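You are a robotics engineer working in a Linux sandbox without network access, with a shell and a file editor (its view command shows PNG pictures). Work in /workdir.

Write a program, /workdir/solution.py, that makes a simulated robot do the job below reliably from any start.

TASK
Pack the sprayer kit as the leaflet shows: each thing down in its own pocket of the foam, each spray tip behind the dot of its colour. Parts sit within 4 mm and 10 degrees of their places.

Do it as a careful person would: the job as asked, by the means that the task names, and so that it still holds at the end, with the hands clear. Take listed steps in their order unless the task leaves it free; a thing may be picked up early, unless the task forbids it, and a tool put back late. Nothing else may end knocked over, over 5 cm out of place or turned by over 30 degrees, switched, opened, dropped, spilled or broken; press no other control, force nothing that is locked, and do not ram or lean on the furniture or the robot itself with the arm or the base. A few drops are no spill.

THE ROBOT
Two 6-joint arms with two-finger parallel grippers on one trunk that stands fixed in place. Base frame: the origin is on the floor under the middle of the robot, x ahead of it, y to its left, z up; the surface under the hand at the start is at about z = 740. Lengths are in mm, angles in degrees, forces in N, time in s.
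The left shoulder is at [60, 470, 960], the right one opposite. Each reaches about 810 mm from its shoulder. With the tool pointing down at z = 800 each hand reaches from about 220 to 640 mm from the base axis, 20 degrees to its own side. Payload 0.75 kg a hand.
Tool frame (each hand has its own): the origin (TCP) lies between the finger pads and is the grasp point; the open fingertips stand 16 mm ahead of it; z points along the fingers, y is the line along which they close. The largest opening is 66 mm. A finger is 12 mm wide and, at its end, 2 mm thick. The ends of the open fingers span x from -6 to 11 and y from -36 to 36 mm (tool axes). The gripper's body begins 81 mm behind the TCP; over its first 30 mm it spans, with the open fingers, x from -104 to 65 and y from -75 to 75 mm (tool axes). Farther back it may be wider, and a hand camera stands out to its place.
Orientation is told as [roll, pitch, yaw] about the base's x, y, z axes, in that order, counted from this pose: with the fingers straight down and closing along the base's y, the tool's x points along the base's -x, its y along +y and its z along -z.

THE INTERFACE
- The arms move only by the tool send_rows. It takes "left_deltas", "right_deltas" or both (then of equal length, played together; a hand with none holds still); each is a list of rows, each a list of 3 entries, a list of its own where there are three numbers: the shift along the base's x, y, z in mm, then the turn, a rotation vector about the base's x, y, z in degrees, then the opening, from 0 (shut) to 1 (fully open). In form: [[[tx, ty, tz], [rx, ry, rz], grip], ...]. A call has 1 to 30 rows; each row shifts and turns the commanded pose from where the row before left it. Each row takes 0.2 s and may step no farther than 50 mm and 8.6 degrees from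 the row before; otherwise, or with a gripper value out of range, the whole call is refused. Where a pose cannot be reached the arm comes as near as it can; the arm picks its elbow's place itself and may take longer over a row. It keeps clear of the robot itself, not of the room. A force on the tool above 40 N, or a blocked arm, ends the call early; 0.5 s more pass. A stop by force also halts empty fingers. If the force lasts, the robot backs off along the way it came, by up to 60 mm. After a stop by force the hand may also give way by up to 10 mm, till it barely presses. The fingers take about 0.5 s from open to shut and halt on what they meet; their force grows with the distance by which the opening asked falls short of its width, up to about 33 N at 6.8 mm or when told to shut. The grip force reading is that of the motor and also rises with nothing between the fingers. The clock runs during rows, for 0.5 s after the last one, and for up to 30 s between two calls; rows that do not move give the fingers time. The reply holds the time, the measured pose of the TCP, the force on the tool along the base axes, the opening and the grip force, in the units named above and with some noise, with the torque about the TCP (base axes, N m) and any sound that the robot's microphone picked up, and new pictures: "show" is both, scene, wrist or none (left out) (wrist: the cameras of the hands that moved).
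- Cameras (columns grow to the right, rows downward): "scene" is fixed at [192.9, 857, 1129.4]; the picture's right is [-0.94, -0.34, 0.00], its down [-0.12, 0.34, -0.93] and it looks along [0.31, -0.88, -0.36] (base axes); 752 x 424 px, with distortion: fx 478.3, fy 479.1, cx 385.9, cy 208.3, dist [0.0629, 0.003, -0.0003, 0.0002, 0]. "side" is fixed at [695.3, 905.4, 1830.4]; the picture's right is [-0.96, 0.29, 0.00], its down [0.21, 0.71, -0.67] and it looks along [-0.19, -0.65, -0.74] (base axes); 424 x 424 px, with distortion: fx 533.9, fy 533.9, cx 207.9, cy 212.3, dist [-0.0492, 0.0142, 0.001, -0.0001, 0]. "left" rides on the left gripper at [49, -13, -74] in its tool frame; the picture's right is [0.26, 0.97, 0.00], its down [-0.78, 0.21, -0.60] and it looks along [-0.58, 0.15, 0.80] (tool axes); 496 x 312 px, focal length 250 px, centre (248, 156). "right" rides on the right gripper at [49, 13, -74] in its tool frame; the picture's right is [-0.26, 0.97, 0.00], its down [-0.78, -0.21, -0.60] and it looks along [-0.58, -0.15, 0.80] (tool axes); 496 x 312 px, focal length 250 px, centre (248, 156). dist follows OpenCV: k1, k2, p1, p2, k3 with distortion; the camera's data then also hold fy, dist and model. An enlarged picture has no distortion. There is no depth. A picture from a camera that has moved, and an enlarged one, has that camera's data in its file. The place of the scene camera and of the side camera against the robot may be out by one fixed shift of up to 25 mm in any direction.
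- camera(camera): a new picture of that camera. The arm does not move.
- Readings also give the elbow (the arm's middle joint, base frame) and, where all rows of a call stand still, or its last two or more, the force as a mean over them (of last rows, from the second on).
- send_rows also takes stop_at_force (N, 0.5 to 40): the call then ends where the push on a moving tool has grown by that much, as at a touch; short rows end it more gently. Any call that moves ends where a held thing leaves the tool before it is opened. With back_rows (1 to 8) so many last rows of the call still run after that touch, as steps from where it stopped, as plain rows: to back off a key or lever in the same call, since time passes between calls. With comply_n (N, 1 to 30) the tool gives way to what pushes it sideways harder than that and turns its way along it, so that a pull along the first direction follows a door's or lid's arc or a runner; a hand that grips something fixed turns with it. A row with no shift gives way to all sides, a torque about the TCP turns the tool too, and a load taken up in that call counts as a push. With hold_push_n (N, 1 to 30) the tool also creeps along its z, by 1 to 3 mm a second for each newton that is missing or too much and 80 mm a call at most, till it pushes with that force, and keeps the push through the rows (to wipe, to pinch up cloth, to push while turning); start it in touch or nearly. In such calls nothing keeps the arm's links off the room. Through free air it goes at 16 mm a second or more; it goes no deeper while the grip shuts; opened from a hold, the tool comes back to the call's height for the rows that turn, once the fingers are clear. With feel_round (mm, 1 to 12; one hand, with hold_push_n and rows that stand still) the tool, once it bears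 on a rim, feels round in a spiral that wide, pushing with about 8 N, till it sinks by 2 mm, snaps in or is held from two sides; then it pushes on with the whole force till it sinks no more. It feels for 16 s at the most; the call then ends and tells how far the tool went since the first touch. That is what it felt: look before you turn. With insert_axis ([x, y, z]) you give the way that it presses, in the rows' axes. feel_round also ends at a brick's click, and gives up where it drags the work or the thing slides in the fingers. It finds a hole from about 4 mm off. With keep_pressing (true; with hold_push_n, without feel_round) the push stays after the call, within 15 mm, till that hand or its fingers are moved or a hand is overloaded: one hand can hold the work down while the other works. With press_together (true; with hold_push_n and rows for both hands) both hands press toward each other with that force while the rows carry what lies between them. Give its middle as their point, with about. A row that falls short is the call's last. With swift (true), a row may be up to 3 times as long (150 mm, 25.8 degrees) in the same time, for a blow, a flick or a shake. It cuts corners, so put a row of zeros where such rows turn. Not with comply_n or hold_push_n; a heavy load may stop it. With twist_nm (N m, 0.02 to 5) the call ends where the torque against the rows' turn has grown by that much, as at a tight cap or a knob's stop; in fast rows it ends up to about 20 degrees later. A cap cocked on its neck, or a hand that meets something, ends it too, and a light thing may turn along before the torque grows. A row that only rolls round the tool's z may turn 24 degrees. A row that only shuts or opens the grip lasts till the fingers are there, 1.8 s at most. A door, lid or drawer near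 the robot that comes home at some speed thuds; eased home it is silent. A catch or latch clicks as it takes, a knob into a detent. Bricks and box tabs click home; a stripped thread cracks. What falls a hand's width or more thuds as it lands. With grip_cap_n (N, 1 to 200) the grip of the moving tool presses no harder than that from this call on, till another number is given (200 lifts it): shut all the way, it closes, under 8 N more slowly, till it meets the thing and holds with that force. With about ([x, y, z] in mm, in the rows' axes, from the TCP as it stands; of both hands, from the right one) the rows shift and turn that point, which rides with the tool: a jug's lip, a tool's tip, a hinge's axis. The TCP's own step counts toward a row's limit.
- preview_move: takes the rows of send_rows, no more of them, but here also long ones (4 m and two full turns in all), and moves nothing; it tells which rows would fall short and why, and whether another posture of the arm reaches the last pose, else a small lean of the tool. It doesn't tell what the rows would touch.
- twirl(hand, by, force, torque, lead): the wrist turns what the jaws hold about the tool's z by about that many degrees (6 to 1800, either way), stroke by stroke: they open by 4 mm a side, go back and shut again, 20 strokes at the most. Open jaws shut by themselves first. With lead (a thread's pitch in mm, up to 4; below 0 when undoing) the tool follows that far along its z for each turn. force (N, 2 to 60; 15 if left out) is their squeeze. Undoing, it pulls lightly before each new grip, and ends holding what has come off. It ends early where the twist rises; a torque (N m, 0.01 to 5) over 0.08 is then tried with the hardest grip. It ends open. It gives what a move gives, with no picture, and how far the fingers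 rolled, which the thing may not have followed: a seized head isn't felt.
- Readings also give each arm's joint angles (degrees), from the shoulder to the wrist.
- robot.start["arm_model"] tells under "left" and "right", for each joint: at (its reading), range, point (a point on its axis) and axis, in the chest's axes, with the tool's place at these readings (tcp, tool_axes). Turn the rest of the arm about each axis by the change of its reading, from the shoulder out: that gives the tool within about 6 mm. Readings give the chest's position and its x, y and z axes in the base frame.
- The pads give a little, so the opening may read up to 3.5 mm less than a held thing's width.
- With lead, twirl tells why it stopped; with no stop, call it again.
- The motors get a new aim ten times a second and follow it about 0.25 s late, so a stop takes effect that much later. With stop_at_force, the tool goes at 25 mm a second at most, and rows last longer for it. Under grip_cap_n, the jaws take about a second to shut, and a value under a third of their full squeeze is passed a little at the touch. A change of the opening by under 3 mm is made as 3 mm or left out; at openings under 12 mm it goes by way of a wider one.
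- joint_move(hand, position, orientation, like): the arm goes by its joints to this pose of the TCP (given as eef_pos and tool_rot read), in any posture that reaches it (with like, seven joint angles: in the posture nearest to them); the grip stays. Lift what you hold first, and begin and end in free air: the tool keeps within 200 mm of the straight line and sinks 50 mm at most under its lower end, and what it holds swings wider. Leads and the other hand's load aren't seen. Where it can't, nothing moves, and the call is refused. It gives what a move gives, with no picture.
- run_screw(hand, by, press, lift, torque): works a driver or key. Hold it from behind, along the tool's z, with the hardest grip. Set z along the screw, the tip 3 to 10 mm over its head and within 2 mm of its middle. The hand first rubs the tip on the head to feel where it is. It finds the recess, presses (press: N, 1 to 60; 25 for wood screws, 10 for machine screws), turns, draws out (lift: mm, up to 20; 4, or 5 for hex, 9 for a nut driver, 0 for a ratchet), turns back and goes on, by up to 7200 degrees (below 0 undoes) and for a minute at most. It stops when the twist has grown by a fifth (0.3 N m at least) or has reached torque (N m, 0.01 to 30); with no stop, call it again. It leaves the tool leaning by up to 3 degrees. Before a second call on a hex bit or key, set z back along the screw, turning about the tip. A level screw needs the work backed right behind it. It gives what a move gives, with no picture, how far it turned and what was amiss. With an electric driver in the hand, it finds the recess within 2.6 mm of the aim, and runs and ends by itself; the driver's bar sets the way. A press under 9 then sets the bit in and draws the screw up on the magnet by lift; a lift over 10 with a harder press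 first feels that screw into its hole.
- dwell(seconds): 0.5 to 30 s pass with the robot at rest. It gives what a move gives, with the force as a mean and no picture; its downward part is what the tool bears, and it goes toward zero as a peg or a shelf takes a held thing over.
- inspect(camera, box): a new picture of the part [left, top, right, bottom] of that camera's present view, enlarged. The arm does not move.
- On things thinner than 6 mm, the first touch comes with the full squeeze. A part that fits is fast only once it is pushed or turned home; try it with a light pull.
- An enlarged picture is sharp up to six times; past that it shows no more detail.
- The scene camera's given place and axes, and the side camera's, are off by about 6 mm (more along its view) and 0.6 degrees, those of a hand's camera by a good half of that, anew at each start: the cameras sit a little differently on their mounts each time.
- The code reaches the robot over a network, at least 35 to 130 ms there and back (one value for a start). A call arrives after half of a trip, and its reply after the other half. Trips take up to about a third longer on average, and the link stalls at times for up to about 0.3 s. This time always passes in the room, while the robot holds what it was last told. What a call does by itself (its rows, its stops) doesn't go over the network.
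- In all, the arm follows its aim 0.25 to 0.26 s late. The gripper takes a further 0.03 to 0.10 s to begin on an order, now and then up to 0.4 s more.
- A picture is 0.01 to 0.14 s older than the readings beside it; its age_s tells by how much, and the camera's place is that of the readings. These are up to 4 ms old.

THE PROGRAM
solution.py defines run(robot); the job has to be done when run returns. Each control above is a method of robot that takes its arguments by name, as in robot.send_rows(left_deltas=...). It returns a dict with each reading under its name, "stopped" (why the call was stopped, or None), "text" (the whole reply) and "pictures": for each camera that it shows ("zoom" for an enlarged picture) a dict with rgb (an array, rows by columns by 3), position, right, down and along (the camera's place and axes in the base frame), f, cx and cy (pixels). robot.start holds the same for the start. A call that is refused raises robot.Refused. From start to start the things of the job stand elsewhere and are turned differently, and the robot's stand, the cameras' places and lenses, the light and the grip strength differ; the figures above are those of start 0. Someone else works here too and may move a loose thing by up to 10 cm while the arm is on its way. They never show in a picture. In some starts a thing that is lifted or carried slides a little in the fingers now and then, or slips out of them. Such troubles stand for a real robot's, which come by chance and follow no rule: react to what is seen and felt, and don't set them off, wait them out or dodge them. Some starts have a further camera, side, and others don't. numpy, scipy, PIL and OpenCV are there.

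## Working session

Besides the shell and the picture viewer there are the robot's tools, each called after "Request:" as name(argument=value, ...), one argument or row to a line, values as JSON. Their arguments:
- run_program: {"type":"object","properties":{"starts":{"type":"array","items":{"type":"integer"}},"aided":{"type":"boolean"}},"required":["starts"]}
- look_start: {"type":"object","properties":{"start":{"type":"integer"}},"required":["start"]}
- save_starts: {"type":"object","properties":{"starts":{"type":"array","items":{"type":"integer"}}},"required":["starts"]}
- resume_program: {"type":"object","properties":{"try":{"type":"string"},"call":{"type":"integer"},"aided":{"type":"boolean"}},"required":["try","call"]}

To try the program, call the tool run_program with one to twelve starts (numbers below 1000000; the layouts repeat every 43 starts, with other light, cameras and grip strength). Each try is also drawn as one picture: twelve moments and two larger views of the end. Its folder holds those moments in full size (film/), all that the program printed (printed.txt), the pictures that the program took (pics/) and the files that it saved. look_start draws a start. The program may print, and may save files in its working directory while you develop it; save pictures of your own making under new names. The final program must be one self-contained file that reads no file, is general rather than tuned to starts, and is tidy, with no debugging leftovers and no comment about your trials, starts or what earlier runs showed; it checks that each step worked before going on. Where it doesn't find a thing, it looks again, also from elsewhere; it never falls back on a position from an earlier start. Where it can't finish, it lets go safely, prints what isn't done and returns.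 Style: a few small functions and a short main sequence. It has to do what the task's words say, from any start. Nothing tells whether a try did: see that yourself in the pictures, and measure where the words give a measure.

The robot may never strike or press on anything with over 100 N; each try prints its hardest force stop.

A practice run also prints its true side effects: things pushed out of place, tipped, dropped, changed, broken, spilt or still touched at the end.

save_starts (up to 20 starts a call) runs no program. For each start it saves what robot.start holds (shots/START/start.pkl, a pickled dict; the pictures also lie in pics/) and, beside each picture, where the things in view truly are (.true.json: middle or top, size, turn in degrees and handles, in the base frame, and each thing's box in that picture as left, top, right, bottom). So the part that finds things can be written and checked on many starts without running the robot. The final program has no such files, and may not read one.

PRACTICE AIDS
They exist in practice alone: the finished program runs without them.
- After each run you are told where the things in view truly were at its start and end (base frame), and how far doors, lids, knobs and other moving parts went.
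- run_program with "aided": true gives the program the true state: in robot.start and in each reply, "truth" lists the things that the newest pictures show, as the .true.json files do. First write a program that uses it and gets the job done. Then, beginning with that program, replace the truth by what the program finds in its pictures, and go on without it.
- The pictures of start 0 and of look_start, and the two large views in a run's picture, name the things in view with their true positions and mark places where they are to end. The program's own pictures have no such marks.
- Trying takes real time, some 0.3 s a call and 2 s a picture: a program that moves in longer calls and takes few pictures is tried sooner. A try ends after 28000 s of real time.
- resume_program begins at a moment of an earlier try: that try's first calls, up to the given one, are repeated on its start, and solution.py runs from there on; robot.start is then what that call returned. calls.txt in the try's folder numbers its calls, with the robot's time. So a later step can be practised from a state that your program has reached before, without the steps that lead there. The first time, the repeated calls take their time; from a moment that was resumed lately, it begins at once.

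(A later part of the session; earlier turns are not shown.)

View /workdir/tmp/m.png

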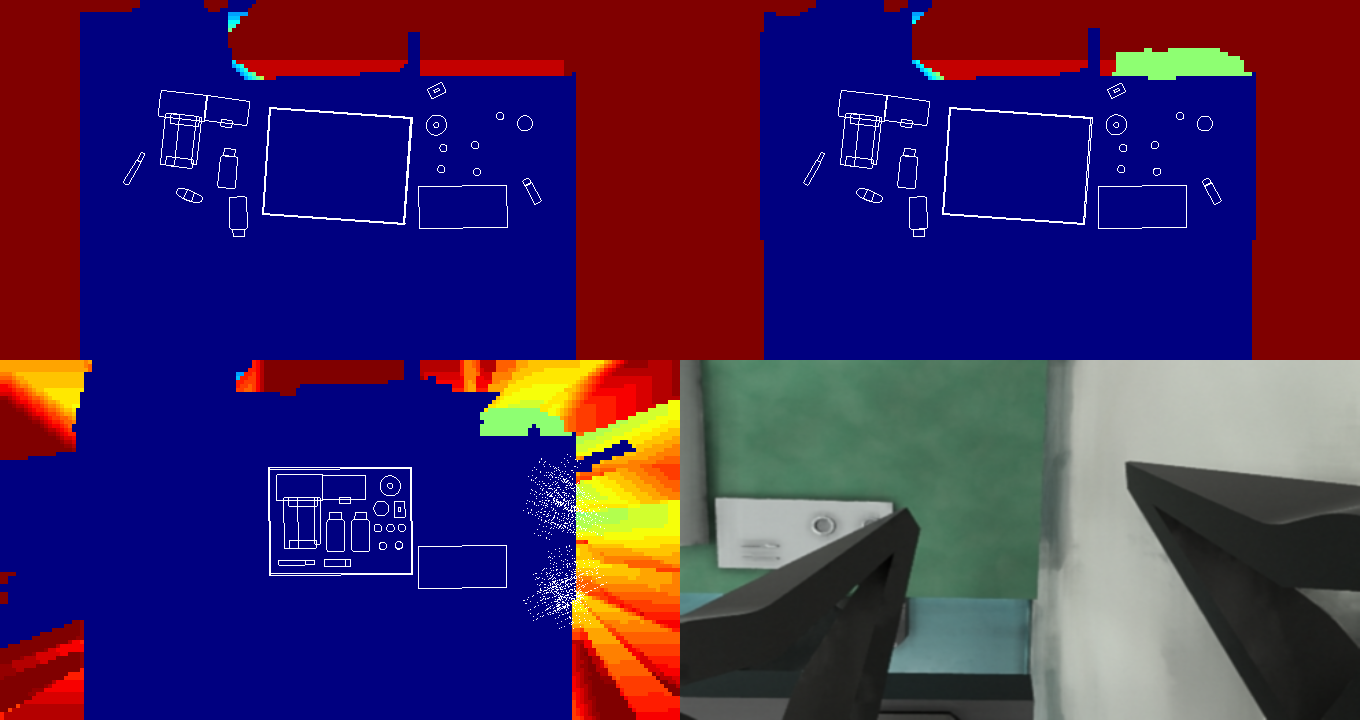

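```bash
cd /workdir && ls && cat build.sh && wc -l dev/m*.py && cat dev/m0_head.py dev/m1_arm.py dev/m2_shapes.py dev/m3_kit.py
```

```text
build.sh
dev
mont.py
old
pics
runs
shots
solution.py
start0
tmp
#!/bin/bash
# build.sh [extra files...]: modules + extras -> solution.py
cd /workdir; cat dev/m[0-9]_*.py "$@" > solution.py; python3 -c "import solution" 
   67 dev/m0_head.py
  137 dev/m1_arm.py
  125 dev/m2_shapes.py
  190 dev/m3_kit.py
  174 dev/m4_vision.py
   80 dev/m5_motion.py
  273 dev/m6_bench.py
  125 dev/m7_find.py
  165 dev/m8_plan.py
  346 dev/m9_work.py
 1682 total
"""Pack the sprayer kit as its leaflet shows. Lengths are in mm, angles in degrees."""
import functools
import itertools

import cv2
import numpy as np
from scipy.optimize import least_squares
from scipy.spatial import ConvexHull
from scipy.spatial.transform import Rotation

TABLE, CARTON_TOP = 740.0, 890.0
UP = np.array([0.0, 0.0, 1.0])
inv, norm = np.linalg.inv, np.linalg.norm


class Trouble(Exception):
    """A step did not work."""


# ---------------------------------------------------------------- poses, as 4 x 4 matrices

def pose(shift=(0, 0, 0), turn=(0, 0, 0)):
    """The pose with this origin and this rotation vector."""
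    m = np.eye(4)
    m[:3, :3], m[:3, 3] = cv2.Rodrigues(np.radians(np.array(turn, float)))[0], shift
    return m


def turn_of(m):
    return Rotation.from_matrix(m[..., :3, :3]).as_rotvec(degrees=True)


def tilt(m):
    """How far the z axis of a pose leans from the vertical."""
    return np.degrees(np.arccos(np.clip(m[..., 2, 2], -1, 1)))


def spin(degrees):
    return pose(turn=(0, 0, degrees))


def about(point, turn):
    return pose(point, turn) @ pose(-np.array(point))


def raised(m, height):
    return pose((0, 0, height)) @ m


def levelled(m):
    """The pose with the same origin and the same heading of its y axis, and with z straight up."""
    return pose(m[:3, 3], (0, 0, np.degrees(np.arctan2(-m[0, 1], m[1, 1]))))


def carry(m, points):
    """The points, given in the frame m, in the frame that m is given in."""
    return np.asarray(points, float) @ m[..., :3, :3].swapaxes(-1, -2) + m[..., None, :3, 3]


def unit(v):
    return v / np.maximum(norm(v, axis=-1, keepdims=True), 1e-9)


def grid(*axes):
    """All combinations of the values on these axes."""
    return np.stack(np.meshgrid(*axes, indexing="ij"), -1).astype(float)


# ---------------------------------------------------------------- the arms

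SHOULDER = {"left": np.array([60.0, 470, 960]), "right": np.array([60.0, -470, 960])}
UPPER_ARM, FOREARM, HAND = np.array([60.0, 0, 300]), 300.0, 199.7
FINGERS_DOWN = pose(turn=(0, 180, 0))
OPEN = 66.0


def tool_pose(side, q):
    """Forward kinematics."""
    upper = pose(SHOULDER[side], (0, 0, q[0])) @ pose(turn=(0, q[1], 0))
    fore = upper @ pose(UPPER_ARM, (0, q[2], 0)) @ spin(q[3])
    return fore @ pose((0, 0, FOREARM), (0, q[4], 0)) @ pose((0, 0, HAND), (0, 0, q[5]))


def joints_for(side, tool):
    """Inverse kinematics for one pose or many; NaN where the arm is too short."""
    x, y, z = np.moveaxis(tool[..., :3, 3] - HAND * tool[..., :3, 2] - SHOULDER[side], -1, 0)
    a, crook = norm(UPPER_ARM), np.arctan2(UPPER_ARM[0], UPPER_ARM[2])
    with np.errstate(invalid="ignore"):
        bend = np.arccos((x * x + y * y + z * z - a * a - FOREARM ** 2) / (2 * a * FOREARM))
    waist = np.arctan2(y, x)
    lean = np.arctan2(np.hypot(x, y), z) - np.arctan2(FOREARM * np.sin(bend), a + FOREARM * np.cos(bend))
    c, s, cw, sw = np.cos(lean + bend), np.sin(lean + bend), np.cos(waist), np.sin(waist)
    fore = np.moveaxis(np.array([[c * cw, c * sw, -s], [-sw, cw, 0 * c], [s * cw, s * sw, c]]), (0, 1), (-2, -1))
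    w = fore @ tool[..., :3, :3]
    wrist = (np.arctan2(w[..., 1, 2], w[..., 0, 2]), np.arccos(np.clip(w[..., 2, 2], -1, 1)),
             np.arctan2(w[..., 2, 1], -w[..., 2, 0]))
    return np.degrees(np.stack([waist, lean - crook, bend + crook, *wrist], -1))


def joint_path(start, end, arch, shares):
    """Joint angles along the way; arch leans the shoulder back in between, which lifts the hand."""
    return start + np.outer(shares, end - start) + arch * np.outer(np.sin(np.pi * shares) ** 0.7, [0, -1, 0, 0, 1, 0])


def camera_pose(picture):
    axes = np.array([picture["right"], picture["down"], picture["along"]]).T
    return pose(picture["position"], Rotation.from_matrix(axes).as_rotvec(degrees=True))


class Arm:
    """One arm under closed-loop control of its joints.

    The motors' aim has to lead each joint by its sag and, while it moves, by its friction.
    The true arm differs from its readings by constant errors, which calibration finds."""

    FRICTION = np.array([0.08, 0.92, 0.36, 0.1, 0.22, 0.08])
    CLOSE_ENOUGH = np.array([0.04, 0.05, 0.06, 0.15, 0.12, 0.3])

    def __init__(self, robot, side):
        self.robot, self.side = robot, side
        self.read(robot.start)
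        self.mount = inv(tool_pose(side, self.q)) @ camera_pose(robot.start["pictures"][side])
        self.set_errors(np.zeros(17))
        self.aim, self.sag, self.opening, self.load = self.q, np.zeros(6), OPEN, None
        self.table_colour, self.snags, self.adrift = 255 * TABLE_GREEN, [], False

    def set_errors(self, errors):
        """Six joint offsets, the shift and turn of the lens, the shift and tilt of the arm's foot."""
        self.offsets, self.lens = errors[:6], self.mount @ pose(errors[6:9], errors[9:12])
        self.foot = pose(errors[12:15]) @ about(SHOULDER[self.side], (*errors[15:], 0))

    def read(self, reply):
        turn = Rotation.from_euler("xyz", reply[self.side + "_tool_rot"], degrees=True).as_rotvec(degrees=True)
        self.q = joints_for(self.side, pose(reply[self.side + "_eef_pos"], turn) @ FINGERS_DOWN)
        self.width, self.posture = reply[self.side + "_width"], reply[self.side + "_joint angles"]
        self.time = reply["time_s"]

    @property
    def tool(self):
        return self.tool_at(self.q)

    def tool_at(self, q):
        return self.foot @ tool_pose(self.side, q + self.offsets)

    def joints(self, tool):
        return joints_for(self.side, inv(self.foot) @ tool) - self.offsets

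    def strain(self, tool):
        """A cost that rises toward the joints' limits, the singular postures, and those in which the arm got stuck."""
        low, high = np.array([-120, -70, 32, -110, 8, -170]), np.array([120, 66, 168, 110, 118, 170])
        q = self.joints(tool)
        room = np.nan_to_num(np.minimum(q - low, high - q), nan=-99)
        snagged = sum(25 * (abs(q - snag).max(-1) < 12) for snag in self.snags)
        return snagged + (np.maximum(1 - room / [10, 10, 25, 40, 25, 15], 0) ** 2 * 5 + 1000 * (room < 0)).sum(-1)

    def send(self, aims, **options):
        """Play these motor aims, one row each unless the step is too long for one."""
        if np.isnan(aims).any():
            raise Trouble(f"the {self.side} arm is at full stretch")
        rows, last = [], tool_pose(self.side, self.aim)
        for aim in aims:
            this = tool_pose(self.side, aim)
            shift, turn = (this - last)[:3, 3], turn_of(this @ inv(last))
            n = int(max(norm(shift) / 48, norm(turn) / 8.4)) + 1
            rows += [[(shift / n).tolist(), (turn / n).round(6).tolist(), self.opening / OPEN]] * n
            last = this
        for first in range(0, len(rows), 30):
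            reply = self.robot.send_rows(**{self.side + "_deltas": rows[first:first + 30]}, **options)
            self.read(reply)
            if reply["stopped"] or "out of reach" in reply["text"]:
                self.aim, self.adrift = self.q if reply["stopped"] else self.q + self.sag, not reply["stopped"]
                self.snags.append(self.q)
                raise Trouble(f"the {self.side} arm was stopped: {reply['stopped'] or 'it cannot get there'}")
        self.aim = aims[-1]

    def step(self, target, arch=0):
        """One smooth move of the joints, arched upward if asked; what it falls short by corrects the next one."""
        if np.isnan(target).any():
            raise Trouble(f"the {self.side} arm cannot reach that far")
        way = target - self.q
        push = np.sign(way) * (abs(way) > self.CLOSE_ENOUGH)
        n = int(np.sqrt(np.max(abs(way) * [1, 1, 1, 0.6, 0.6, 0.4]) + 2 * arch) * 2.5) + 1
        shares = 0.5 - 0.5 * np.cos(np.minimum(np.arange(1, n + 2) / n, 1) * np.pi)
        self.send(joint_path(self.q, target, arch, shares) + self.sag + push * self.FRICTION)
        self.sag = np.clip(self.sag + (target - self.q) * np.where(abs(way) > 2, 1, 0.4 * abs(push)), -5, 5)

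    def nudge(self, shift, rows=1):
        """Shift the aim without turning it, which is the arm's steadiest small move."""
        shift = (tool_pose(self.side, self.joints(pose(shift) @ self.tool)) - tool_pose(self.side, self.q))[:3, 3]
        aim = tool_pose(self.side, self.aim)
        self.send([joints_for(self.side, pose(shift * share) @ aim) for share in np.arange(1, rows + 1) / rows])

    def set_opening(self, opening, **options):
        self.opening = float(np.clip(opening, 0, OPEN))
        self.send([self.aim] * 3, **options)

    def jump(self, q):
        """Let the robot find its own way to these angles; after it, the aim is known exactly."""
        tool = tool_pose(self.side, q)
        angles = Rotation.from_matrix((tool @ FINGERS_DOWN)[:3, :3]).as_euler("xyz", degrees=True)
        self.read(self.robot.joint_move(hand=self.side, position=tool[:3, 3].tolist(), orientation=angles.tolist(),
                                        like=list(self.posture)))
        self.aim, self.sag, self.adrift = q, q - self.q, False


# ---------------------------------------------------------------- shapes

# Weights on red, green and blue whose sum drops from a thing of that colour to what lies around it.
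CONTRAST = {"red": (1, -1, 0), "orange": (1, -0.3, -0.7), "yellow": (0.8, 0.2, -1), "green": (0, 0.9, -1.5),
            "blue": (-0.6, -0.4, 1), "purple": (0.5, -1, 0.5), "white": (0.9, -0.8, 0.5), "grey": (0.9, -1, 0.5),
            "black": (0.65, -1.3, 0.45), "jet": (0.65, -1.3, 0.45), "light": (0.33, 0.34, 0.33),
            "dark": (-0.33, -0.34, -0.33)}
# Hue, its tolerance, and the ranges of saturation and value, with the table's green taken as TABLE_GREEN.
TABLE_GREEN = np.array([72, 108, 86], np.float32) / 255
SHADES = {"table": (143, 22, 0.18, 0.55, 0.1, 0.8), "red": (-3, 17, 0.4, 1, 0.15, 9),
          "orange": (28, 13, 0.42, 1, 0.3, 9), "yellow": (54, 12, 0.5, 1, 0.25, 9),
          "green": (117, 18, 0.44, 1, 0.15, 9), "blue": (207, 25, 0.3, 1, 0.12, 9),
          "purple": (270, 32, 0.18, 1, 0.2, 9), "white": (0, 180, 0, 0.18, 0.5, 9),
          "grey": (0, 180, 0, 0.17, 0.24, 0.8), "black": (0, 180, 0, 0.22, 0, 0.36), "jet": (0, 180, 0, 0.22, 0, 0.24),
          "pale": (0, 180, 0, 0.17, 0.43, 0.9), "foam": (0, 180, 0, 0.2, 0.08, 0.55),
          "light": (0, 180, 0, 0.4, 0.25, 9)}


class Solid:
    """A convex body of one colour."""

    def __init__(self, colour, points):
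        hull = ConvexHull(points)
        self.colour, self.points = colour, hull.points[hull.vertices]
        self.planes, self.facets = np.unique(hull.equations.round(4), axis=0), hull.points[hull.simplices]
        self.cloud = np.vstack([self.points, self.skin(np.ptp(self.points, axis=0).max() / 12)])

    def entry(self, eye, points, margin=0.0):
        """Where the rays from the eye (0) through the points (1) enter the body; infinite if they miss it."""
        rate = (points - eye) @ self.planes[:, :3].T
        with np.errstate(divide="ignore", invalid="ignore"):
            t = (margin - self.planes[:, 3] - self.planes[:, :3] @ eye) / rate
        enter, leave = np.where(rate < 0, t, 0).max(1), np.where(rate >= 0, t, np.inf).min(1)
        return np.where(enter < leave, enter, np.inf)

    def skin(self, spacing):
        """Points all over the surface, about this far apart."""
        n = int(norm(self.facets - np.roll(self.facets, 1, 1), axis=2).max() / spacing) + 2
        shares = np.array([(a, b, n - a - b) for a in range(n + 1) for b in range(n + 1 - a)]) / n
        points = np.vstack([self.points, *(shares @ self.facets)])
        return points[np.unique((points / spacing).round(), axis=0, return_index=True)[1]]


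def intrusion(points, bodies):
    """How deep these points reach into any of these (pose, solid) pairs; below 0 where they keep clear."""
    return max(-(carry(inv(place), points) @ solid.planes[:, :3].T + solid.planes[:, 3]).max(1).min()
               for place, solid in bodies)


class Mark:
    """The anticlockwise outline of a flat patch that faces up; a sunk one is the floor of a round well this deep."""

    def __init__(self, colour, points, sunk=0.0):
        self.colour, self.points, self.sunk = colour, np.array(points, float), sunk


def ring(radius, z, x=0.0, y=0.0, n=40):
    a = np.arange(n) * 2 * np.pi / n
    return np.c_[x + radius * np.cos(a), y + radius * np.sin(a), np.full(n, z)]


def lathe(*profile):
    """Points of a body of revolution about z, from (radius, z) pairs."""
    return np.vstack([ring(r, z) for r, z in profile])


def rectangle(x0, x1, y0, y1, z):
    return np.array([(x0, y0, z), (x1, y0, z), (x1, y1, z), (x0, y1, z)], float)


def block(x0, x1, y0, y1, z0, z1, round_by=0.0):
    """Points of a box with rounded edges."""
    low, high = np.array([x0, y0, z0]) + round_by, np.array([x1, y1, z1]) - round_by
    ways = unit(np.array(list(itertools.product((1e-6, 1), repeat=3))[1:]))
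    return np.vstack([np.where(np.array(s) > 0, high, low) + round_by * ways * s
                      for s in itertools.product((-1, 1), repeat=3)])


def oval(a, b, z, power):
    """Between an ellipse (power 1) and a rectangle (power 0)."""
    circle = ring(1, 0, n=32)
    return np.sign(circle) * abs(circle) ** power * [a, b, 0] + [0, 0, z]


def along_x(points, z, y=0.0):
    """Lay a shape down so that its z axis runs along x."""
    return carry(pose((0, y, z), (0, 90, 0)), points)


def along_y(points, z, x=0.0):
    return carry(pose((x, 0, z), (-90, 0, 0)), points)


def sample(outline, spacing):
    """Points along a closed outline, and its direction at each."""
    edges = np.roll(outline, -1, 0) - outline
    lengths = norm(edges, axis=1) + 1e-9
    ends = np.cumsum(lengths)
    count = max(int(ends[-1] / spacing), 10)
    at = (np.arange(count) + 0.5) * ends[-1] / count
    i = np.searchsorted(ends, at)
    return outline[i] + edges[i] * (1 - (ends[i] - at) / lengths[i])[:, None], unit(edges[i])


FINGERTIP = 16.5
FINGER = Solid("black", np.vstack([rectangle(-w, w, inner, outer, z) for w, inner, outer, z in (
    (6, 0, 2.5, FINGERTIP), (24, 2.5, 21, -40), (28, 3, 24, -50), (20, 3, 25, -81))]))
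FINGER_SKIN = FINGER.skin(6)
HAND_SKIN = np.vstack([Solid("black", points).skin(16) for points in (
    block(-17, 17, -75, 75, -100, -81), block(-45, 32, -32, 32, -135, -100), block(25, 65, -28, 28, -100, -72),
    np.vstack([rectangle(-108, -45, -23, 23, -97), rectangle(-128, -45, -23, 23, -145)]),
    block(-28, 28, -28, 28, -230, -135))])


def fingers(tool, opening):
    """The two fingers, as (pose, solid) pairs."""
    return [(tool @ spin(a) @ pose((0, opening / 2, 0)), FINGER) for a in (0, 180)]


def finger_skin(opening):
    """Points all over both fingers, in the tool's frame; for one opening or many."""
    one = FINGER_SKIN + np.multiply.outer(opening, [[0, 0.5, 0]])
    return np.concatenate([one, one * [1, -1, 1]], -2)


# ---------------------------------------------------------------- the kit

FOAM, RIM = 37.0, 64.0
TIP_COLOURS, TIPS_X, DOTS_Y = ("red", "green", "grey"), (94, 124, 154), -36.5
SAME = np.eye(4)
ANY_SPIN = [spin(a) for a in range(0, 360, 15)]
UPRIGHT, ROLLED, TOPPLED, FLIPPED, REVERSED = (0, 0, 0), (90, 0, 0), (0, 90, 0), (0, 180, 0), (0, 0, 180)


class Thing:
    """Something rigid. Its pose is None until it is found.

    twins are the turns that leave it the same; rests are those in which it can lie, the usual one first."""

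    def __init__(self, name, solids, grips=(), marks=(), twins=(SAME,), rests=(UPRIGHT,), spacing=1.5):
        self.name, self.solids, self.grips, self.marks = name, solids, grips, list(marks)
        self.twins, self.spacing, self.pose, self.mirages = np.array(twins), spacing, None, []
        self.colour, self.points = solids[0].colour, np.vstack([solid.points for solid in solids])
        self.skin = np.vstack([solid.skin(8) for solid in solids])
        self.middle = (self.points.min(0) + self.points.max(0)) / 2
        self.radius = norm(self.points - self.middle, axis=1).max()
        turned = [pose(turn=turn) @ pose(-self.middle) for turn in rests]
        self.rests = [raised(m, -carry(m, self.points)[:, 2].min()) for m in turned]

    @property
    def place(self):
        return carry(self.pose, [self.middle])[0]


class Part(Thing):
    """A thing to pack. seat is its place in the box; lookalikes are turns that only a close look can tell.

    It is set in lead mm toward the box's y, and is surely in its pocket from leeway mm above its seat on."""

    def __init__(self, name, seat, *shape, squeeze=200, lookalikes=(), lead=0, leeway=None, **more):
        super().__init__(name, *shape, **more)
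        self.seat, self.depth, self.squeeze, self.lead = pose(seat), FOAM - seat[2], squeeze, lead
        self.leeway = leeway or max(0.45 * self.depth, self.depth - 12)
        self.lookalikes = [about(self.middle, turn) for turn in lookalikes]
        self.last_place, self.doubtful, self.checked = np.array([450, 0, TABLE]), False, False
        self.tries = 0

    def lose(self, message):
        self.last_place, self.pose = self.place, None
        raise Trouble(f"the {self.name} {message}")


class Grip:
    """A pose of the tool in a thing's frame, the thing's width there, and how unwelcome it is."""

    def __init__(self, tool, width, cost=0.0):
        self.tool, self.width, self.cost = tool, width, cost


def pinches(point, width, depth, yaws, cost=0.0, steepest=50):
    """Grips that close on this point at every pitch; the fingertips end depth below it."""
    grips = []
    for yaw, pitch in itertools.product(yaws, range(-steepest, steepest + 1, 5)):
        bite = max((depth - 6 * abs(np.sin(np.radians(pitch)))) / np.cos(np.radians(pitch)), 1.5)
        tool = pose(point) @ spin(yaw) @ pose(turn=(0, 180 + pitch, 0)) @ pose((0, 0, bite - FINGERTIP))
        grips.append(Grip(tool, width, cost))
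    return grips


def turned_about(height, turn, grips):
    """These grips, turned about the point at this height in a thing."""
    return [Grip(about((0, 0, height), turn) @ grip.tool, grip.width, grip.cost) for grip in grips]


def either_end(height, grips):
    return grips + turned_about(height / 2, FLIPPED, grips)


def across(height, width, turn=TOPPLED, yaw=0, steepest=20):
    """Grips from above for a thing that has fallen over, at what was this height."""
    return turned_about(height, turn, pinches((0, 0, height), width, 5, (yaw, yaw + 180), steepest=steepest))


def sprayer():
    bars = [block(-92.8, -57.5, -92.6, 35, 7, 47, 3), block(-16.5, -2.2, -82, 35, 7, 47, 3),
            block(-80, -12, -92.6, -72.5, 7, 47, 3), block(-80, -8, 12.5, 35, 7, 47, 3)]
    rear = np.vstack([oval(24.5, 31, -111, 0.8), oval(26.4, 32.8, -109, 0.8), oval(26.4, 32.8, 4, 0.8)])
    front = np.vstack([oval(24.8, 31.2, 4, 0.8), oval(24.7, 30, 110.6, 0.8)])
    body = [along_x(rear, 27, 59.2), along_x(front, 27, 59.2), along_y(lathe((14, 20), (14, 35)), 27, 60)]
    screws = [Mark("dark", ring(3, 47, x, y)) for x, y in ((-82.7, 19), (-9.3, 19.2), (-82.7, -81.5), (-12.8, -81.4))]
    grips = [grip for y in (-5, -25, -45) for grip in pinches((-9.4, y, 37), 14.3, 9, (90, 270), -0.3 * y)]
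    solids, hand = [Solid("white", points) for points in body + bars], np.vstack([finger_skin(26), HAND_SKIN])
    grips = [grip for grip in grips if intrusion(carry(grip.tool, hand), [(SAME, solid) for solid in solids]) < -3]
    return Part("sprayer", (-49.85, 23.3, 10), solids, grips, screws, rests=[(2.7, 0, 0)], spacing=3, lead=1.5,
                leeway=4.5)


def bottle(x):
    solids = [Solid("white", block(-22.1, 22.1, -49.2, 31.3, 0, 44.3, 5.8)),
              Solid("blue", along_y(lathe((14.2, 31.3), (14.2, 49)), 22.1))]
    return Part("bottle", (x, -27.8, 15), solids, pinches((0, -6, 32), 44.2, 9, (90, 270)),
                rests=[UPRIGHT, ROLLED], spacing=2.5)


def hank():
    """Its last rest is no steady one: set down like that, it falls flat."""
    cable = np.vstack([oval(33.5 - inset, 12 - inset, z, 0.81) for inset, z in ((2, 0), (0, 2), (0, 16.4), (2, 18.3))])
    solids = [Solid("jet", cable), Solid("white", block(-10, 10, -12, 12, 0, 17.9))]
    grips = pinches((0, 0, 12), 24, 5, (0, 180)) + across(9, 18, ROLLED)
    return Part("cable hank", (85, -103, 29), solids, grips, [Mark("light", rectangle(-10, 10, -12, 12, 17.9))],
                twins=[SAME, spin(180)], rests=[UPRIGHT, ROLLED, (40, 0, 0)])


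def battery():
    solids = [Solid("purple", along_x(lathe((8.1, -32.5), (9, -31.6), (9, 19)), 9)),
              Solid("red", along_x(lathe((9, 19), (9, 31.6), (8.1, 32.5)), 9))]
    return Part("battery", (-8, -103, 28), solids, pinches((0, 0, 9), 18, 5.3, (0, 180)),
                twins=[about((0, 0, 9), (roll, 0, 0)) for roll in (0, -12, 12, -24, 24)], lookalikes=[REVERSED])


def brush():
    solids = [Solid("orange", block(-45, 21.8, -6.1, 6.1, 0, 16.1, 2.7)),
              Solid("white", block(21.8, 45.1, -5.1, 5.1, 1.2, 15.2, 2))]
    from_the_side = turned_about(8, (-90, 0, 0), pinches((-2, 0, 9), 16.1, 5, (0, 180)))
    return Part("brush", (-110, -103, 30), solids, pinches((-2, 0, 11), 12.2, 5, (0, 180)) + from_the_side,
                rests=[UPRIGHT, ROLLED, (0, -90, 0)], lookalikes=[REVERSED, ROLLED])


def adaptor():
    solids = [Solid("black", block(-12.9, 12.9, -20, 20, 0, 42, 2.8)),
              Solid("white", block(-2.4, 2.4, -6, 6, 41.9, 42.1))]
    grips = either_end(42, pinches((0, 0, 32), 25.8, 10, (90,)) + pinches((0, 0, 32), 40, 10, (0,), 1))
    grips += across(21, 40) + across(21, 25.8, ROLLED, 90)
    return Part("adaptor", (148, 28, 17), solids, grips, [Mark("light", rectangle(-2.5, 2.5, -6.1, 6.1, 42))],
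                twins=[SAME, spin(180)], rests=[UPRIGHT, TOPPLED, ROLLED], lookalikes=[ROLLED, FLIPPED, (-90, 0, 0)])


def cup():
    grips = either_end(42, pinches((0, 0, 31), 37, 9, (0,))) + across(21, 37)
    marks = [Mark("dark", ring(16.9, 42)), Mark("grey", ring(16.9, 2), 40)]
    return Part("cup", (102, 30, 17), [Solid("blue", lathe((18.5, 0), (18.5, 42)))], grips, marks,
                twins=ANY_SPIN, rests=[UPRIGHT, TOPPLED], lookalikes=[FLIPPED], squeeze=12)


def funnel():
    """Its last rest is no steady one: set down like that, it rocks upright."""
    solids = [Solid("yellow", lathe((25, 0), (25, 9.8), (6, 26))), Solid("yellow", lathe((6, 26), (5, 44)))]
    grips = pinches((0, 0, 36), 11, 7, (0,), steepest=80) + across(36, 11, steepest=10)
    return Part("funnel", (125, 88, 18), solids, grips, [Mark("dark", ring(3.8, 44))],
                twins=ANY_SPIN, rests=[UPRIGHT, (0, 120.3, 0), (0, 30, 0)], squeeze=15)


def tip(colour, x):
    solids = [Solid(colour, lathe((8.95, 0), (8.95, 23.7), (5, 30.7)))]
    grips = either_end(30.7, pinches((0, 0, 19), 17.9, 6, (0,))) + across(14, 17.9)
    marks = [Mark("light", ring(5, 30.7)), Mark("dark", ring(1.55, 30.7))]
    return Part(f"{colour} tip", (x, -18, 24.5), solids, grips, marks,
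                twins=ANY_SPIN, rests=[UPRIGHT, TOPPLED], lookalikes=[FLIPPED], spacing=1)


def spare_filter(x):
    solids = [Solid("orange", lathe((7.9, 0), (8.7, 0.8), (8.7, 31.2), (7.9, 32)))]
    solids += [Solid("light", lathe((9, z), (9, z + 3.5))) for z in (2, 26.5)]
    return Part("filter", (x, -62, 24), solids, pinches((0, 0, 21), 18, 7, (0,)) + across(16, 18), spacing=1,
                twins=ANY_SPIN + [about((0, 0, 16), FLIPPED) @ turn for turn in ANY_SPIN], rests=[UPRIGHT, TOPPLED])


def pockets():
    """The pockets' outlines in the box's frame: x runs to the right as the leaflet shows it, y to the sprayer."""
    outlines = [[(-163.1, 49.1), (-144.3, 49.1), (-144.3, -70.3), (-50.5, -70.3), (-50.5, 49.1), (-6.3, 49.1),
                 (-6.3, 37.2), (26.3, 37.2), (26.3, 49.1), (63.4, 49.1), (63.4, 116.9), (-163.1, 116.9)]]
    outlines += [[(x - 23, -78), (x + 23, -78), (x + 23, 4), (x + 15.3, 4), (x + 15.3, 22.4), (x - 15.3, 22.4),
                  (x - 15.3, 4), (x - 23, 4)] for x in (-12, 50)]
    slots = [(-110, -103, 46, 7), (-8, -103, 33.5, 10), (85, -103, 35, 13), (148, 28, 14, 21)]
    holes = [(125, 88, 25.95), (102, 30, 19.45), (105, -62, 9.82), (145, -62, 9.82)] + [(x, -18, 9.82) for x in TIPS_X]
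    return ([np.c_[outline, np.full(len(outline), FOAM)] for outline in outlines]
            + [rectangle(x - a, x + a, y - b, y + b, FOAM) for x, y, a, b in slots]
            + [ring(r, FOAM, x, y) for x, y, r in holes])


def kit_box():
    walls = [block(-179, -176, -134, 134, 0, RIM), block(176, 179, -134, 134, 0, RIM),
             block(-179, 179, -134, -131, 0, RIM), block(-179, 179, 131, 134, 0, RIM)]
    solids = [Solid("foam", block(-176, 176, -131, 131, 0, FOAM))] + [Solid("light", wall) for wall in walls]
    outlines = pockets() + [rectangle(-176, 176, -130.9, 130.9, height) for height in (FOAM, RIM)]
    spots = [(x, y, 0) for x in range(-150, 151, 30) for y in (-132.5, 132.5)]
    spots += [(x, y, 90) for y in range(-105, 106, 30) for x in (-177.5, 177.5)]
    grips = [grip for x, y, yaw in spots for grip in pinches((x, y, RIM - 8), 3, 8, (yaw, yaw + 180), steepest=30)]
    return Thing("box", solids, grips, [Mark("dark", outline) for outline in outlines], spacing=4)


def board():
    return Thing("board", [Solid("grey", block(-110, 110, -52.5, 52.5, 0, 8))], spacing=4)
```

```bash
cd /workdir && cat dev/m4_vision.py dev/m5_motion.py
```

```text
# ---------------------------------------------------------------- fitting shapes to pictures

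class View:
    """A picture from a hand's camera. Its pose follows from the arm's readings and latest calibration."""

    def __init__(self, arm, picture):
        self.arm, self.q, self.opening, self.offset = arm, arm.q, arm.width, SAME
        self.rgb = cv2.GaussianBlur(picture["rgb"].astype(np.float32), (0, 0), 0.7)
        self.size = np.array(self.rgb.shape[1::-1])
        self.focal, self.middle = picture["f"], np.array([picture["cx"], picture["cy"]]) - 0.5
        hue, saturation, value = cv2.split(cv2.cvtColor(self.rgb, cv2.COLOR_RGB2HSV))
        table = (abs(hue - 141) < 33) & (saturation > 0.2) & (saturation < 0.55) & (value > 40)
        if table.mean() > 0.03:
            arm.table_colour = np.median(self.rgb[table], 0)
        self.gain = TABLE_GREEN / arm.table_colour

    @property
    def tool(self):
        return self.offset @ self.arm.tool_at(self.q)

    @property
    def camera(self):
        return self.tool @ self.arm.lens

    def project(self, seen):
        """Pixels of points given in the camera's frame."""
        return seen[..., :2] / np.maximum(seen[..., 2:], 1) * self.focal + self.middle

    def colours(self, pixels):
        pixels = pixels.astype(np.float32)
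        return cv2.remap(self.rgb, pixels[..., 0], pixels[..., 1], cv2.INTER_LINEAR, borderMode=cv2.BORDER_REPLICATE)

    def overhead(self, image, size, height):
        """An image of this view laid on a level plane, in table cells of this size; 0 out of sight."""
        cell = np.array([[0, size, CORNER[0]], [size, 0, CORNER[1]], [0, 0, height], [0, 0, 1]])
        lens = np.array([[self.focal, 0, self.middle[0]], [0, self.focal, self.middle[1]], [0, 0, 1]])
        return cv2.warpPerspective(image.astype(np.float32), lens @ inv(self.camera)[:3] @ cell,
                                   np.ceil(SPAN[::-1] / size).astype(int), flags=cv2.INTER_LINEAR | cv2.WARP_INVERSE_MAP)

    def painted(self, colour, pixels=None):
        """Which pixels, of these or of all, have this colour."""
        hue, tolerance, *ranges = SHADES[colour]
        hsv = cv2.cvtColor((self.rgb if pixels is None else self.colours(pixels)) * self.gain, cv2.COLOR_RGB2HSV)
        within = (hsv[..., 1:] >= ranges[::2]) & (hsv[..., 1:] <= ranges[1::2])
        return within.all(2) & (abs((hsv[..., 0] - hue + 180) % 360 - 180) <= tolerance)

    def covered(self, bodies, grow=5):
        """Which pixels these (pose, solid) pairs take up."""
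        mask, to_camera = np.zeros(self.rgb.shape[:2], np.uint8), inv(self.camera)
        for place, solid in bodies:
            seen = carry(to_camera @ place, solid.cloud)
            if (seen[:, 2] > 4).any():
                outline = cv2.convexHull(self.project(seen[seen[:, 2] > 4]).clip(-3e4, 3e4).astype(np.int32))
                cv2.fillConvexPoly(mask, outline, 1)
        return cv2.dilate(mask, np.ones((grow, grow))) > 0

    def unblocked(self, bodies=()):
        return ~self.covered(fingers(self.tool, self.opening), 11) & ~self.covered(bodies, 3)


def shown_outline(model, shape, eye, pixels):
    """Points on a mark or on a solid's silhouette, with their directions, but for those hidden or seen end on."""
    if isinstance(shape, Mark):
        points, ways = sample(shape.points, model.spacing)
        keep = unit(eye - points)[:, 2] > 0.2
        if shape.sunk:
            mouth = points + (eye - points) * shape.sunk / (eye - points)[:, 2:]
            keep &= norm(mouth[:, :2], axis=1) < norm(points[:, :2], axis=1) - 1.5
        else:
            keep &= np.all([solid.entry(eye, points, -0.5) > 1 for solid in model.solids], 0)
    else:
        corners = cv2.convexHull(pixels.astype(np.float32), clockwise=True, returnPoints=False)[:, 0]
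        points, ways = sample(shape.points[corners], model.spacing)
        keep = abs((ways * unit(eye - points)).sum(1)) < 0.96
        for solid in set(model.solids) - {shape}:
            keep &= solid.entry(eye, points, 0.15) > (1e9 if solid.colour == shape.colour else 1)
    return np.c_[points, ways, np.tile(CONTRAST[shape.colour], (len(points), 1))][keep]


def visible_edges(model, at, view, others):
    """Points on the model's silhouette and marks that the view can show: (points, directions, contrasts)."""
    to_camera = inv(view.camera) @ at
    eye = inv(to_camera)[:3, 3]
    found = np.vstack([shown_outline(model, shape, eye, view.project(carry(to_camera, shape.points)))
                       for shape in model.solids + model.marks if shape.colour in CONTRAST])
    seen = carry(to_camera, found[:, :3])
    pixels = view.project(seen)
    found = found[(seen[:, 2] > 20) & (pixels > 3).all(1) & (pixels < view.size - 4).all(1)]
    for (place, solid), depth in [(f, 1e9) for f in fingers(view.tool, view.opening)] + [(o, 1) for o in others]:
        to_solid = inv(place) @ at
        found = found[solid.entry(carry(to_solid, [eye])[0], carry(to_solid, found[:, :3]), 0.8) > depth]
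    return found[:, :3], found[:, 3:6], found[:, 6:]


def match_edges(model, at, view, others, reach):
    """Look across each visible edge, as far as reach, for its step in colour.

    Gives the edge points and, for each, the plane through the camera in which the step lies.
    The edges of black things count only in front of the table: before the foam they mislead."""
    points, ways, contrasts = visible_edges(model, at, view, others)
    if not len(points):
        return points, np.zeros((0, 4)), np.zeros(0)
    camera = view.camera
    seen = carry(inv(camera) @ at, points)
    pixels = view.project(seen)
    along = unit(view.project(carry(inv(camera) @ at, points + 0.1 * ways)) - pixels)
    out = along[:, ::-1] * [-1, 1]
    pixel = seen[:, 2] / view.focal
    span = np.maximum(reach / pixel, 2)[:, None]
    steps = np.arange(-int(span.max()) - 3, int(span.max()) + 4)
    line = pixels[:, None] + steps[:, None] * out[:, None]
    profile = sum(view.colours(line + side * along[:, None]) for side in (-1.5, 0, 1.5)) / 3
    level = (profile * contrasts[:, None]).sum(2)
    drop = (level[:, :-4] + level[:, 1:-3] - level[:, 3:-1] - level[:, 4:]) / 2
    slope = norm(profile[:, 1:-3] - profile[:, 3:-1], axis=2)
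    strength = np.sqrt(np.maximum(drop, -0.3 * drop) * slope)
    steps, rows = steps[2:-2], np.arange(len(points))
    appeal = np.minimum(strength, 40 + strength / 4) * (1.5 - 0.5 * (steps / span) ** 2) * (abs(steps) <= span)
    if reach > 2:
        tint = (np.log(profile + 20) * contrasts[:, None]).sum(2)
        appeal *= np.clip(abs(tint[:, :-4] - tint[:, 4:]), 0.1, 1)
    best = np.clip(appeal.argmax(1), 1, len(steps) - 2)
    a, b, c = (strength[rows, best + k] for k in (-1, 0, 1))
    hit = pixels + out * (steps[best] + np.clip(0.5 * (a - c) / np.minimum(a - 2 * b + c, -1e-6), -1, 1))[:, None]
    ray = np.c_[(hit - view.middle) / view.focal, np.ones(len(hit))]
    normal = unit(np.cross(ray, np.c_[along, np.zeros(len(hit))])) @ camera[:3, :3].T
    planes = np.c_[normal, -normal @ camera[:3, 3]]
    planes[b < 4] = np.nan
    telling = (contrasts != CONTRAST["black"]).any(1) | view.painted("table", line).any(1)
    return points[telling], planes[telling], pixel[telling]


class Fit:
    """The pose at which a model's edges agree best with some views.

    slack tells how far the guess may be out: three shifts and three turns, in a frame at the model's middle unless
    another is given. A seventh unknown is the glare that makes things look wider or thinner than they are.
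    seen counts the edge points in sight, count those that lie on an edge in the pictures; quality is their share."""

    def __init__(self, model, guess, views, slack, reaches, others=(), frame=None, start=(0,) * 6):
        frame = pose(carry(guess, [model.middle])[0]) if frame is None else frame
        change, prior = np.append(start, 0.0), np.diag(1 / np.square([*slack, 0.5]))

        def changed():
            return frame @ pose(change[:3], change[3:6]) @ inv(frame) @ guess

        for reach in reaches:
            points, planes, pixel = map(np.concatenate, zip(*(
                match_edges(model, changed(), view, others, reach) for view in views)))
            self.seen, ok = len(points), np.isfinite(planes[:, 0])
            points, planes, pixel, blur = points[ok], planes[ok], pixel[ok], np.hypot(0.12, 0.4 * pixel[ok])
            for tolerance in reach / np.array([2, 3, 4, 5]):
                placed, normal = carry(changed(), points), planes[:, :3] @ frame[:3, :3]
                miss = (placed * planes[:, :3]).sum(1) + planes[:, 3] + change[6] * pixel
                slopes = np.c_[normal, np.radians(np.cross(carry(inv(frame), placed) - change[:3], normal)), pixel]
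                weight = 1 / (1 + (miss / np.maximum(tolerance, 2 * blur)) ** 2) ** 2 / blur ** 2
                weighted = slopes.T * weight * min(1, 40 / max(len(miss), 1))
                self.doubt = inv(weighted @ slopes + prior)
                change -= self.doubt @ (weighted @ miss + prior @ change)
        self.pose, self.count = changed(), int((abs(miss) < 3 * blur).sum())
        self.quality, self.change = self.count / max(self.seen, 20), change


def best_fit(model, guess, views, slack, others=(), frame=None):
    """A fit from the guess or, if that is poor, from one of some starts scattered around it."""
    best = Fit(model, guess, views, slack, (4, 2, 1, 1), others, frame)
    reaches = [reach for reach in (20, 13, 8, 5, 3, 2, 1) if reach <= max(8, 1.3 * slack[0])]
    for start in np.random.default_rng(0).normal(0, slack, (16, 6)) * np.linspace(0, 1.5, 16)[:, None]:
        if best.quality < 0.87:
            fit = Fit(model, guess, views, slack, reaches, others, frame, start)
            best = fit if fit.quality > best.quality + 0.05 else best
    return best


# ---------------------------------------------------------------- moving among things

CORNER, SPAN = np.array([0.0, -850.0]), np.array([900.0, 1700.0])
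WALL, DECK = 1500.0, (175, 838)
ROBOT = [(SAME, Solid(None, block(-300, DECK[0], -610, 610, 770, DECK[1])))] + [
    (pose(shoulder), Solid(None, lathe((radius, -125), (radius, top))))
    for shoulder in SHOULDER.values() for radius, top in ((100, -15), (60, 60))]


def table_cells(size):
    return grid(*(np.arange(low, low + span, size) for low, span in zip(CORNER, SPAN)))


class Terrain:
    """The height of everything over the table, in three layers that keep more and more distance."""

    CELL = 2.0

    def __init__(self, clutter, bodies):
        cells = table_cells(self.CELL)
        top = cv2.resize(clutter.astype(np.float32), cells.shape[1::-1], interpolation=cv2.INTER_NEAREST)
        for place, solid in bodies + ROBOT:
            corners = self.index(carry(place, solid.points))
            patch = tuple(slice(low, high + 1) for low, high in zip(corners.min(0), corners.max(0)))
            under = np.c_[cells[patch].reshape(-1, 2), np.zeros(top[patch].size)]
            sky = carry(inv(place), [under.mean(0) + 1e6 * UP])[0]
            heights = 1e6 * (1 - solid.entry(sky, carry(inv(place), under)))
            top[patch] = np.maximum(top[patch], heights.reshape(top[patch].shape))
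        self.layers = np.dstack([top] + [cv2.dilate(top, cv2.getStructuringElement(cv2.MORPH_ELLIPSE, (n, n))) + lift
                                         for n, lift in ((5, 0), (15, 10))])

    def index(self, points):
        return np.clip((points[..., :2] - CORNER) / self.CELL + 0.5, 0, SPAN / self.CELL - 1).astype(int)

    def depth(self, points):
        """How deep the deepest of each set of points lies in each layer."""
        at = self.index(points)
        return np.maximum(self.layers[at[..., 0], at[..., 1]] - points[..., 2:], 0).max(-2)

    def cost(self, tools, opening):
        """Large where the hand would hit something, small where it would come near, above all to the robot's deck."""
        tips, hand = carry(tools, finger_skin(opening)), carry(tools, HAND_SKIN)
        by_deck = sum(((DECK[0] + 16 - p[..., 0]) * (p[..., 2] < DECK[1] + 10)).max(-1).clip(0) for p in (tips, hand))
        return self.depth(tips) @ [20, 0.5, 0] + self.depth(hand) @ [20, 2, 0.3] + 2 * by_deck


def pose_costs(arm, tools, terrain, clearance=0.0):
    """The cost of holding each of these tool poses with open fingers, at least this far over things."""
    costs = arm.strain(tools)
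    costs[costs < 1000] += terrain.cost(raised(tools[costs < 1000], -clearance), OPEN)
    return costs


def travel(arm, tool, terrain):
    """Go to a pose in free air, in an arch over what lies between."""
    target, shares = arm.joints(tool), np.linspace(0.02, 0.98, 30)
    if arm.strain(tool) >= 1000:
        raise Trouble(f"the {arm.side} arm cannot reach that far")

    def risk(arch):
        tools = np.array([arm.tool_at(q) for q in joint_path(arm.q, target, arch, shares)])
        points = np.vstack([finger_skin(arm.width), HAND_SKIN] + ([carry(arm.load.held, arm.load.skin)] if arm.load else []))
        return (terrain.depth(carry(tools, points) - 18 * UP) @ [10, 3, 1]).sum() + arch

    arm.step(target, min((0, 3, 6, 10, 16, 24, 34), key=risk))
    if arm.adrift:
        arm.jump(target)


VIEWS = np.array([spin(yaw) @ pose(turn=(0, 180 - lean, 0)) @ spin(roll)
                  for lean, yaw in [(0, 0)] + list(itertools.product((14, 28, 42), range(0, 360, 30)))
                  for roll in range(0, 360, 30)])


def viewpoints(arm, target, distance, terrain):
    """Tool poses from which the camera has the target between the fingertips, with their costs."""
    tools = pose(target) @ VIEWS @ pose((0, 0, -distance), (-9, 0, 0)) @ inv(arm.lens)
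    return tools, pose_costs(arm, tools, terrain, 30) + 30 * (1 + VIEWS[:, 2, 2])
```

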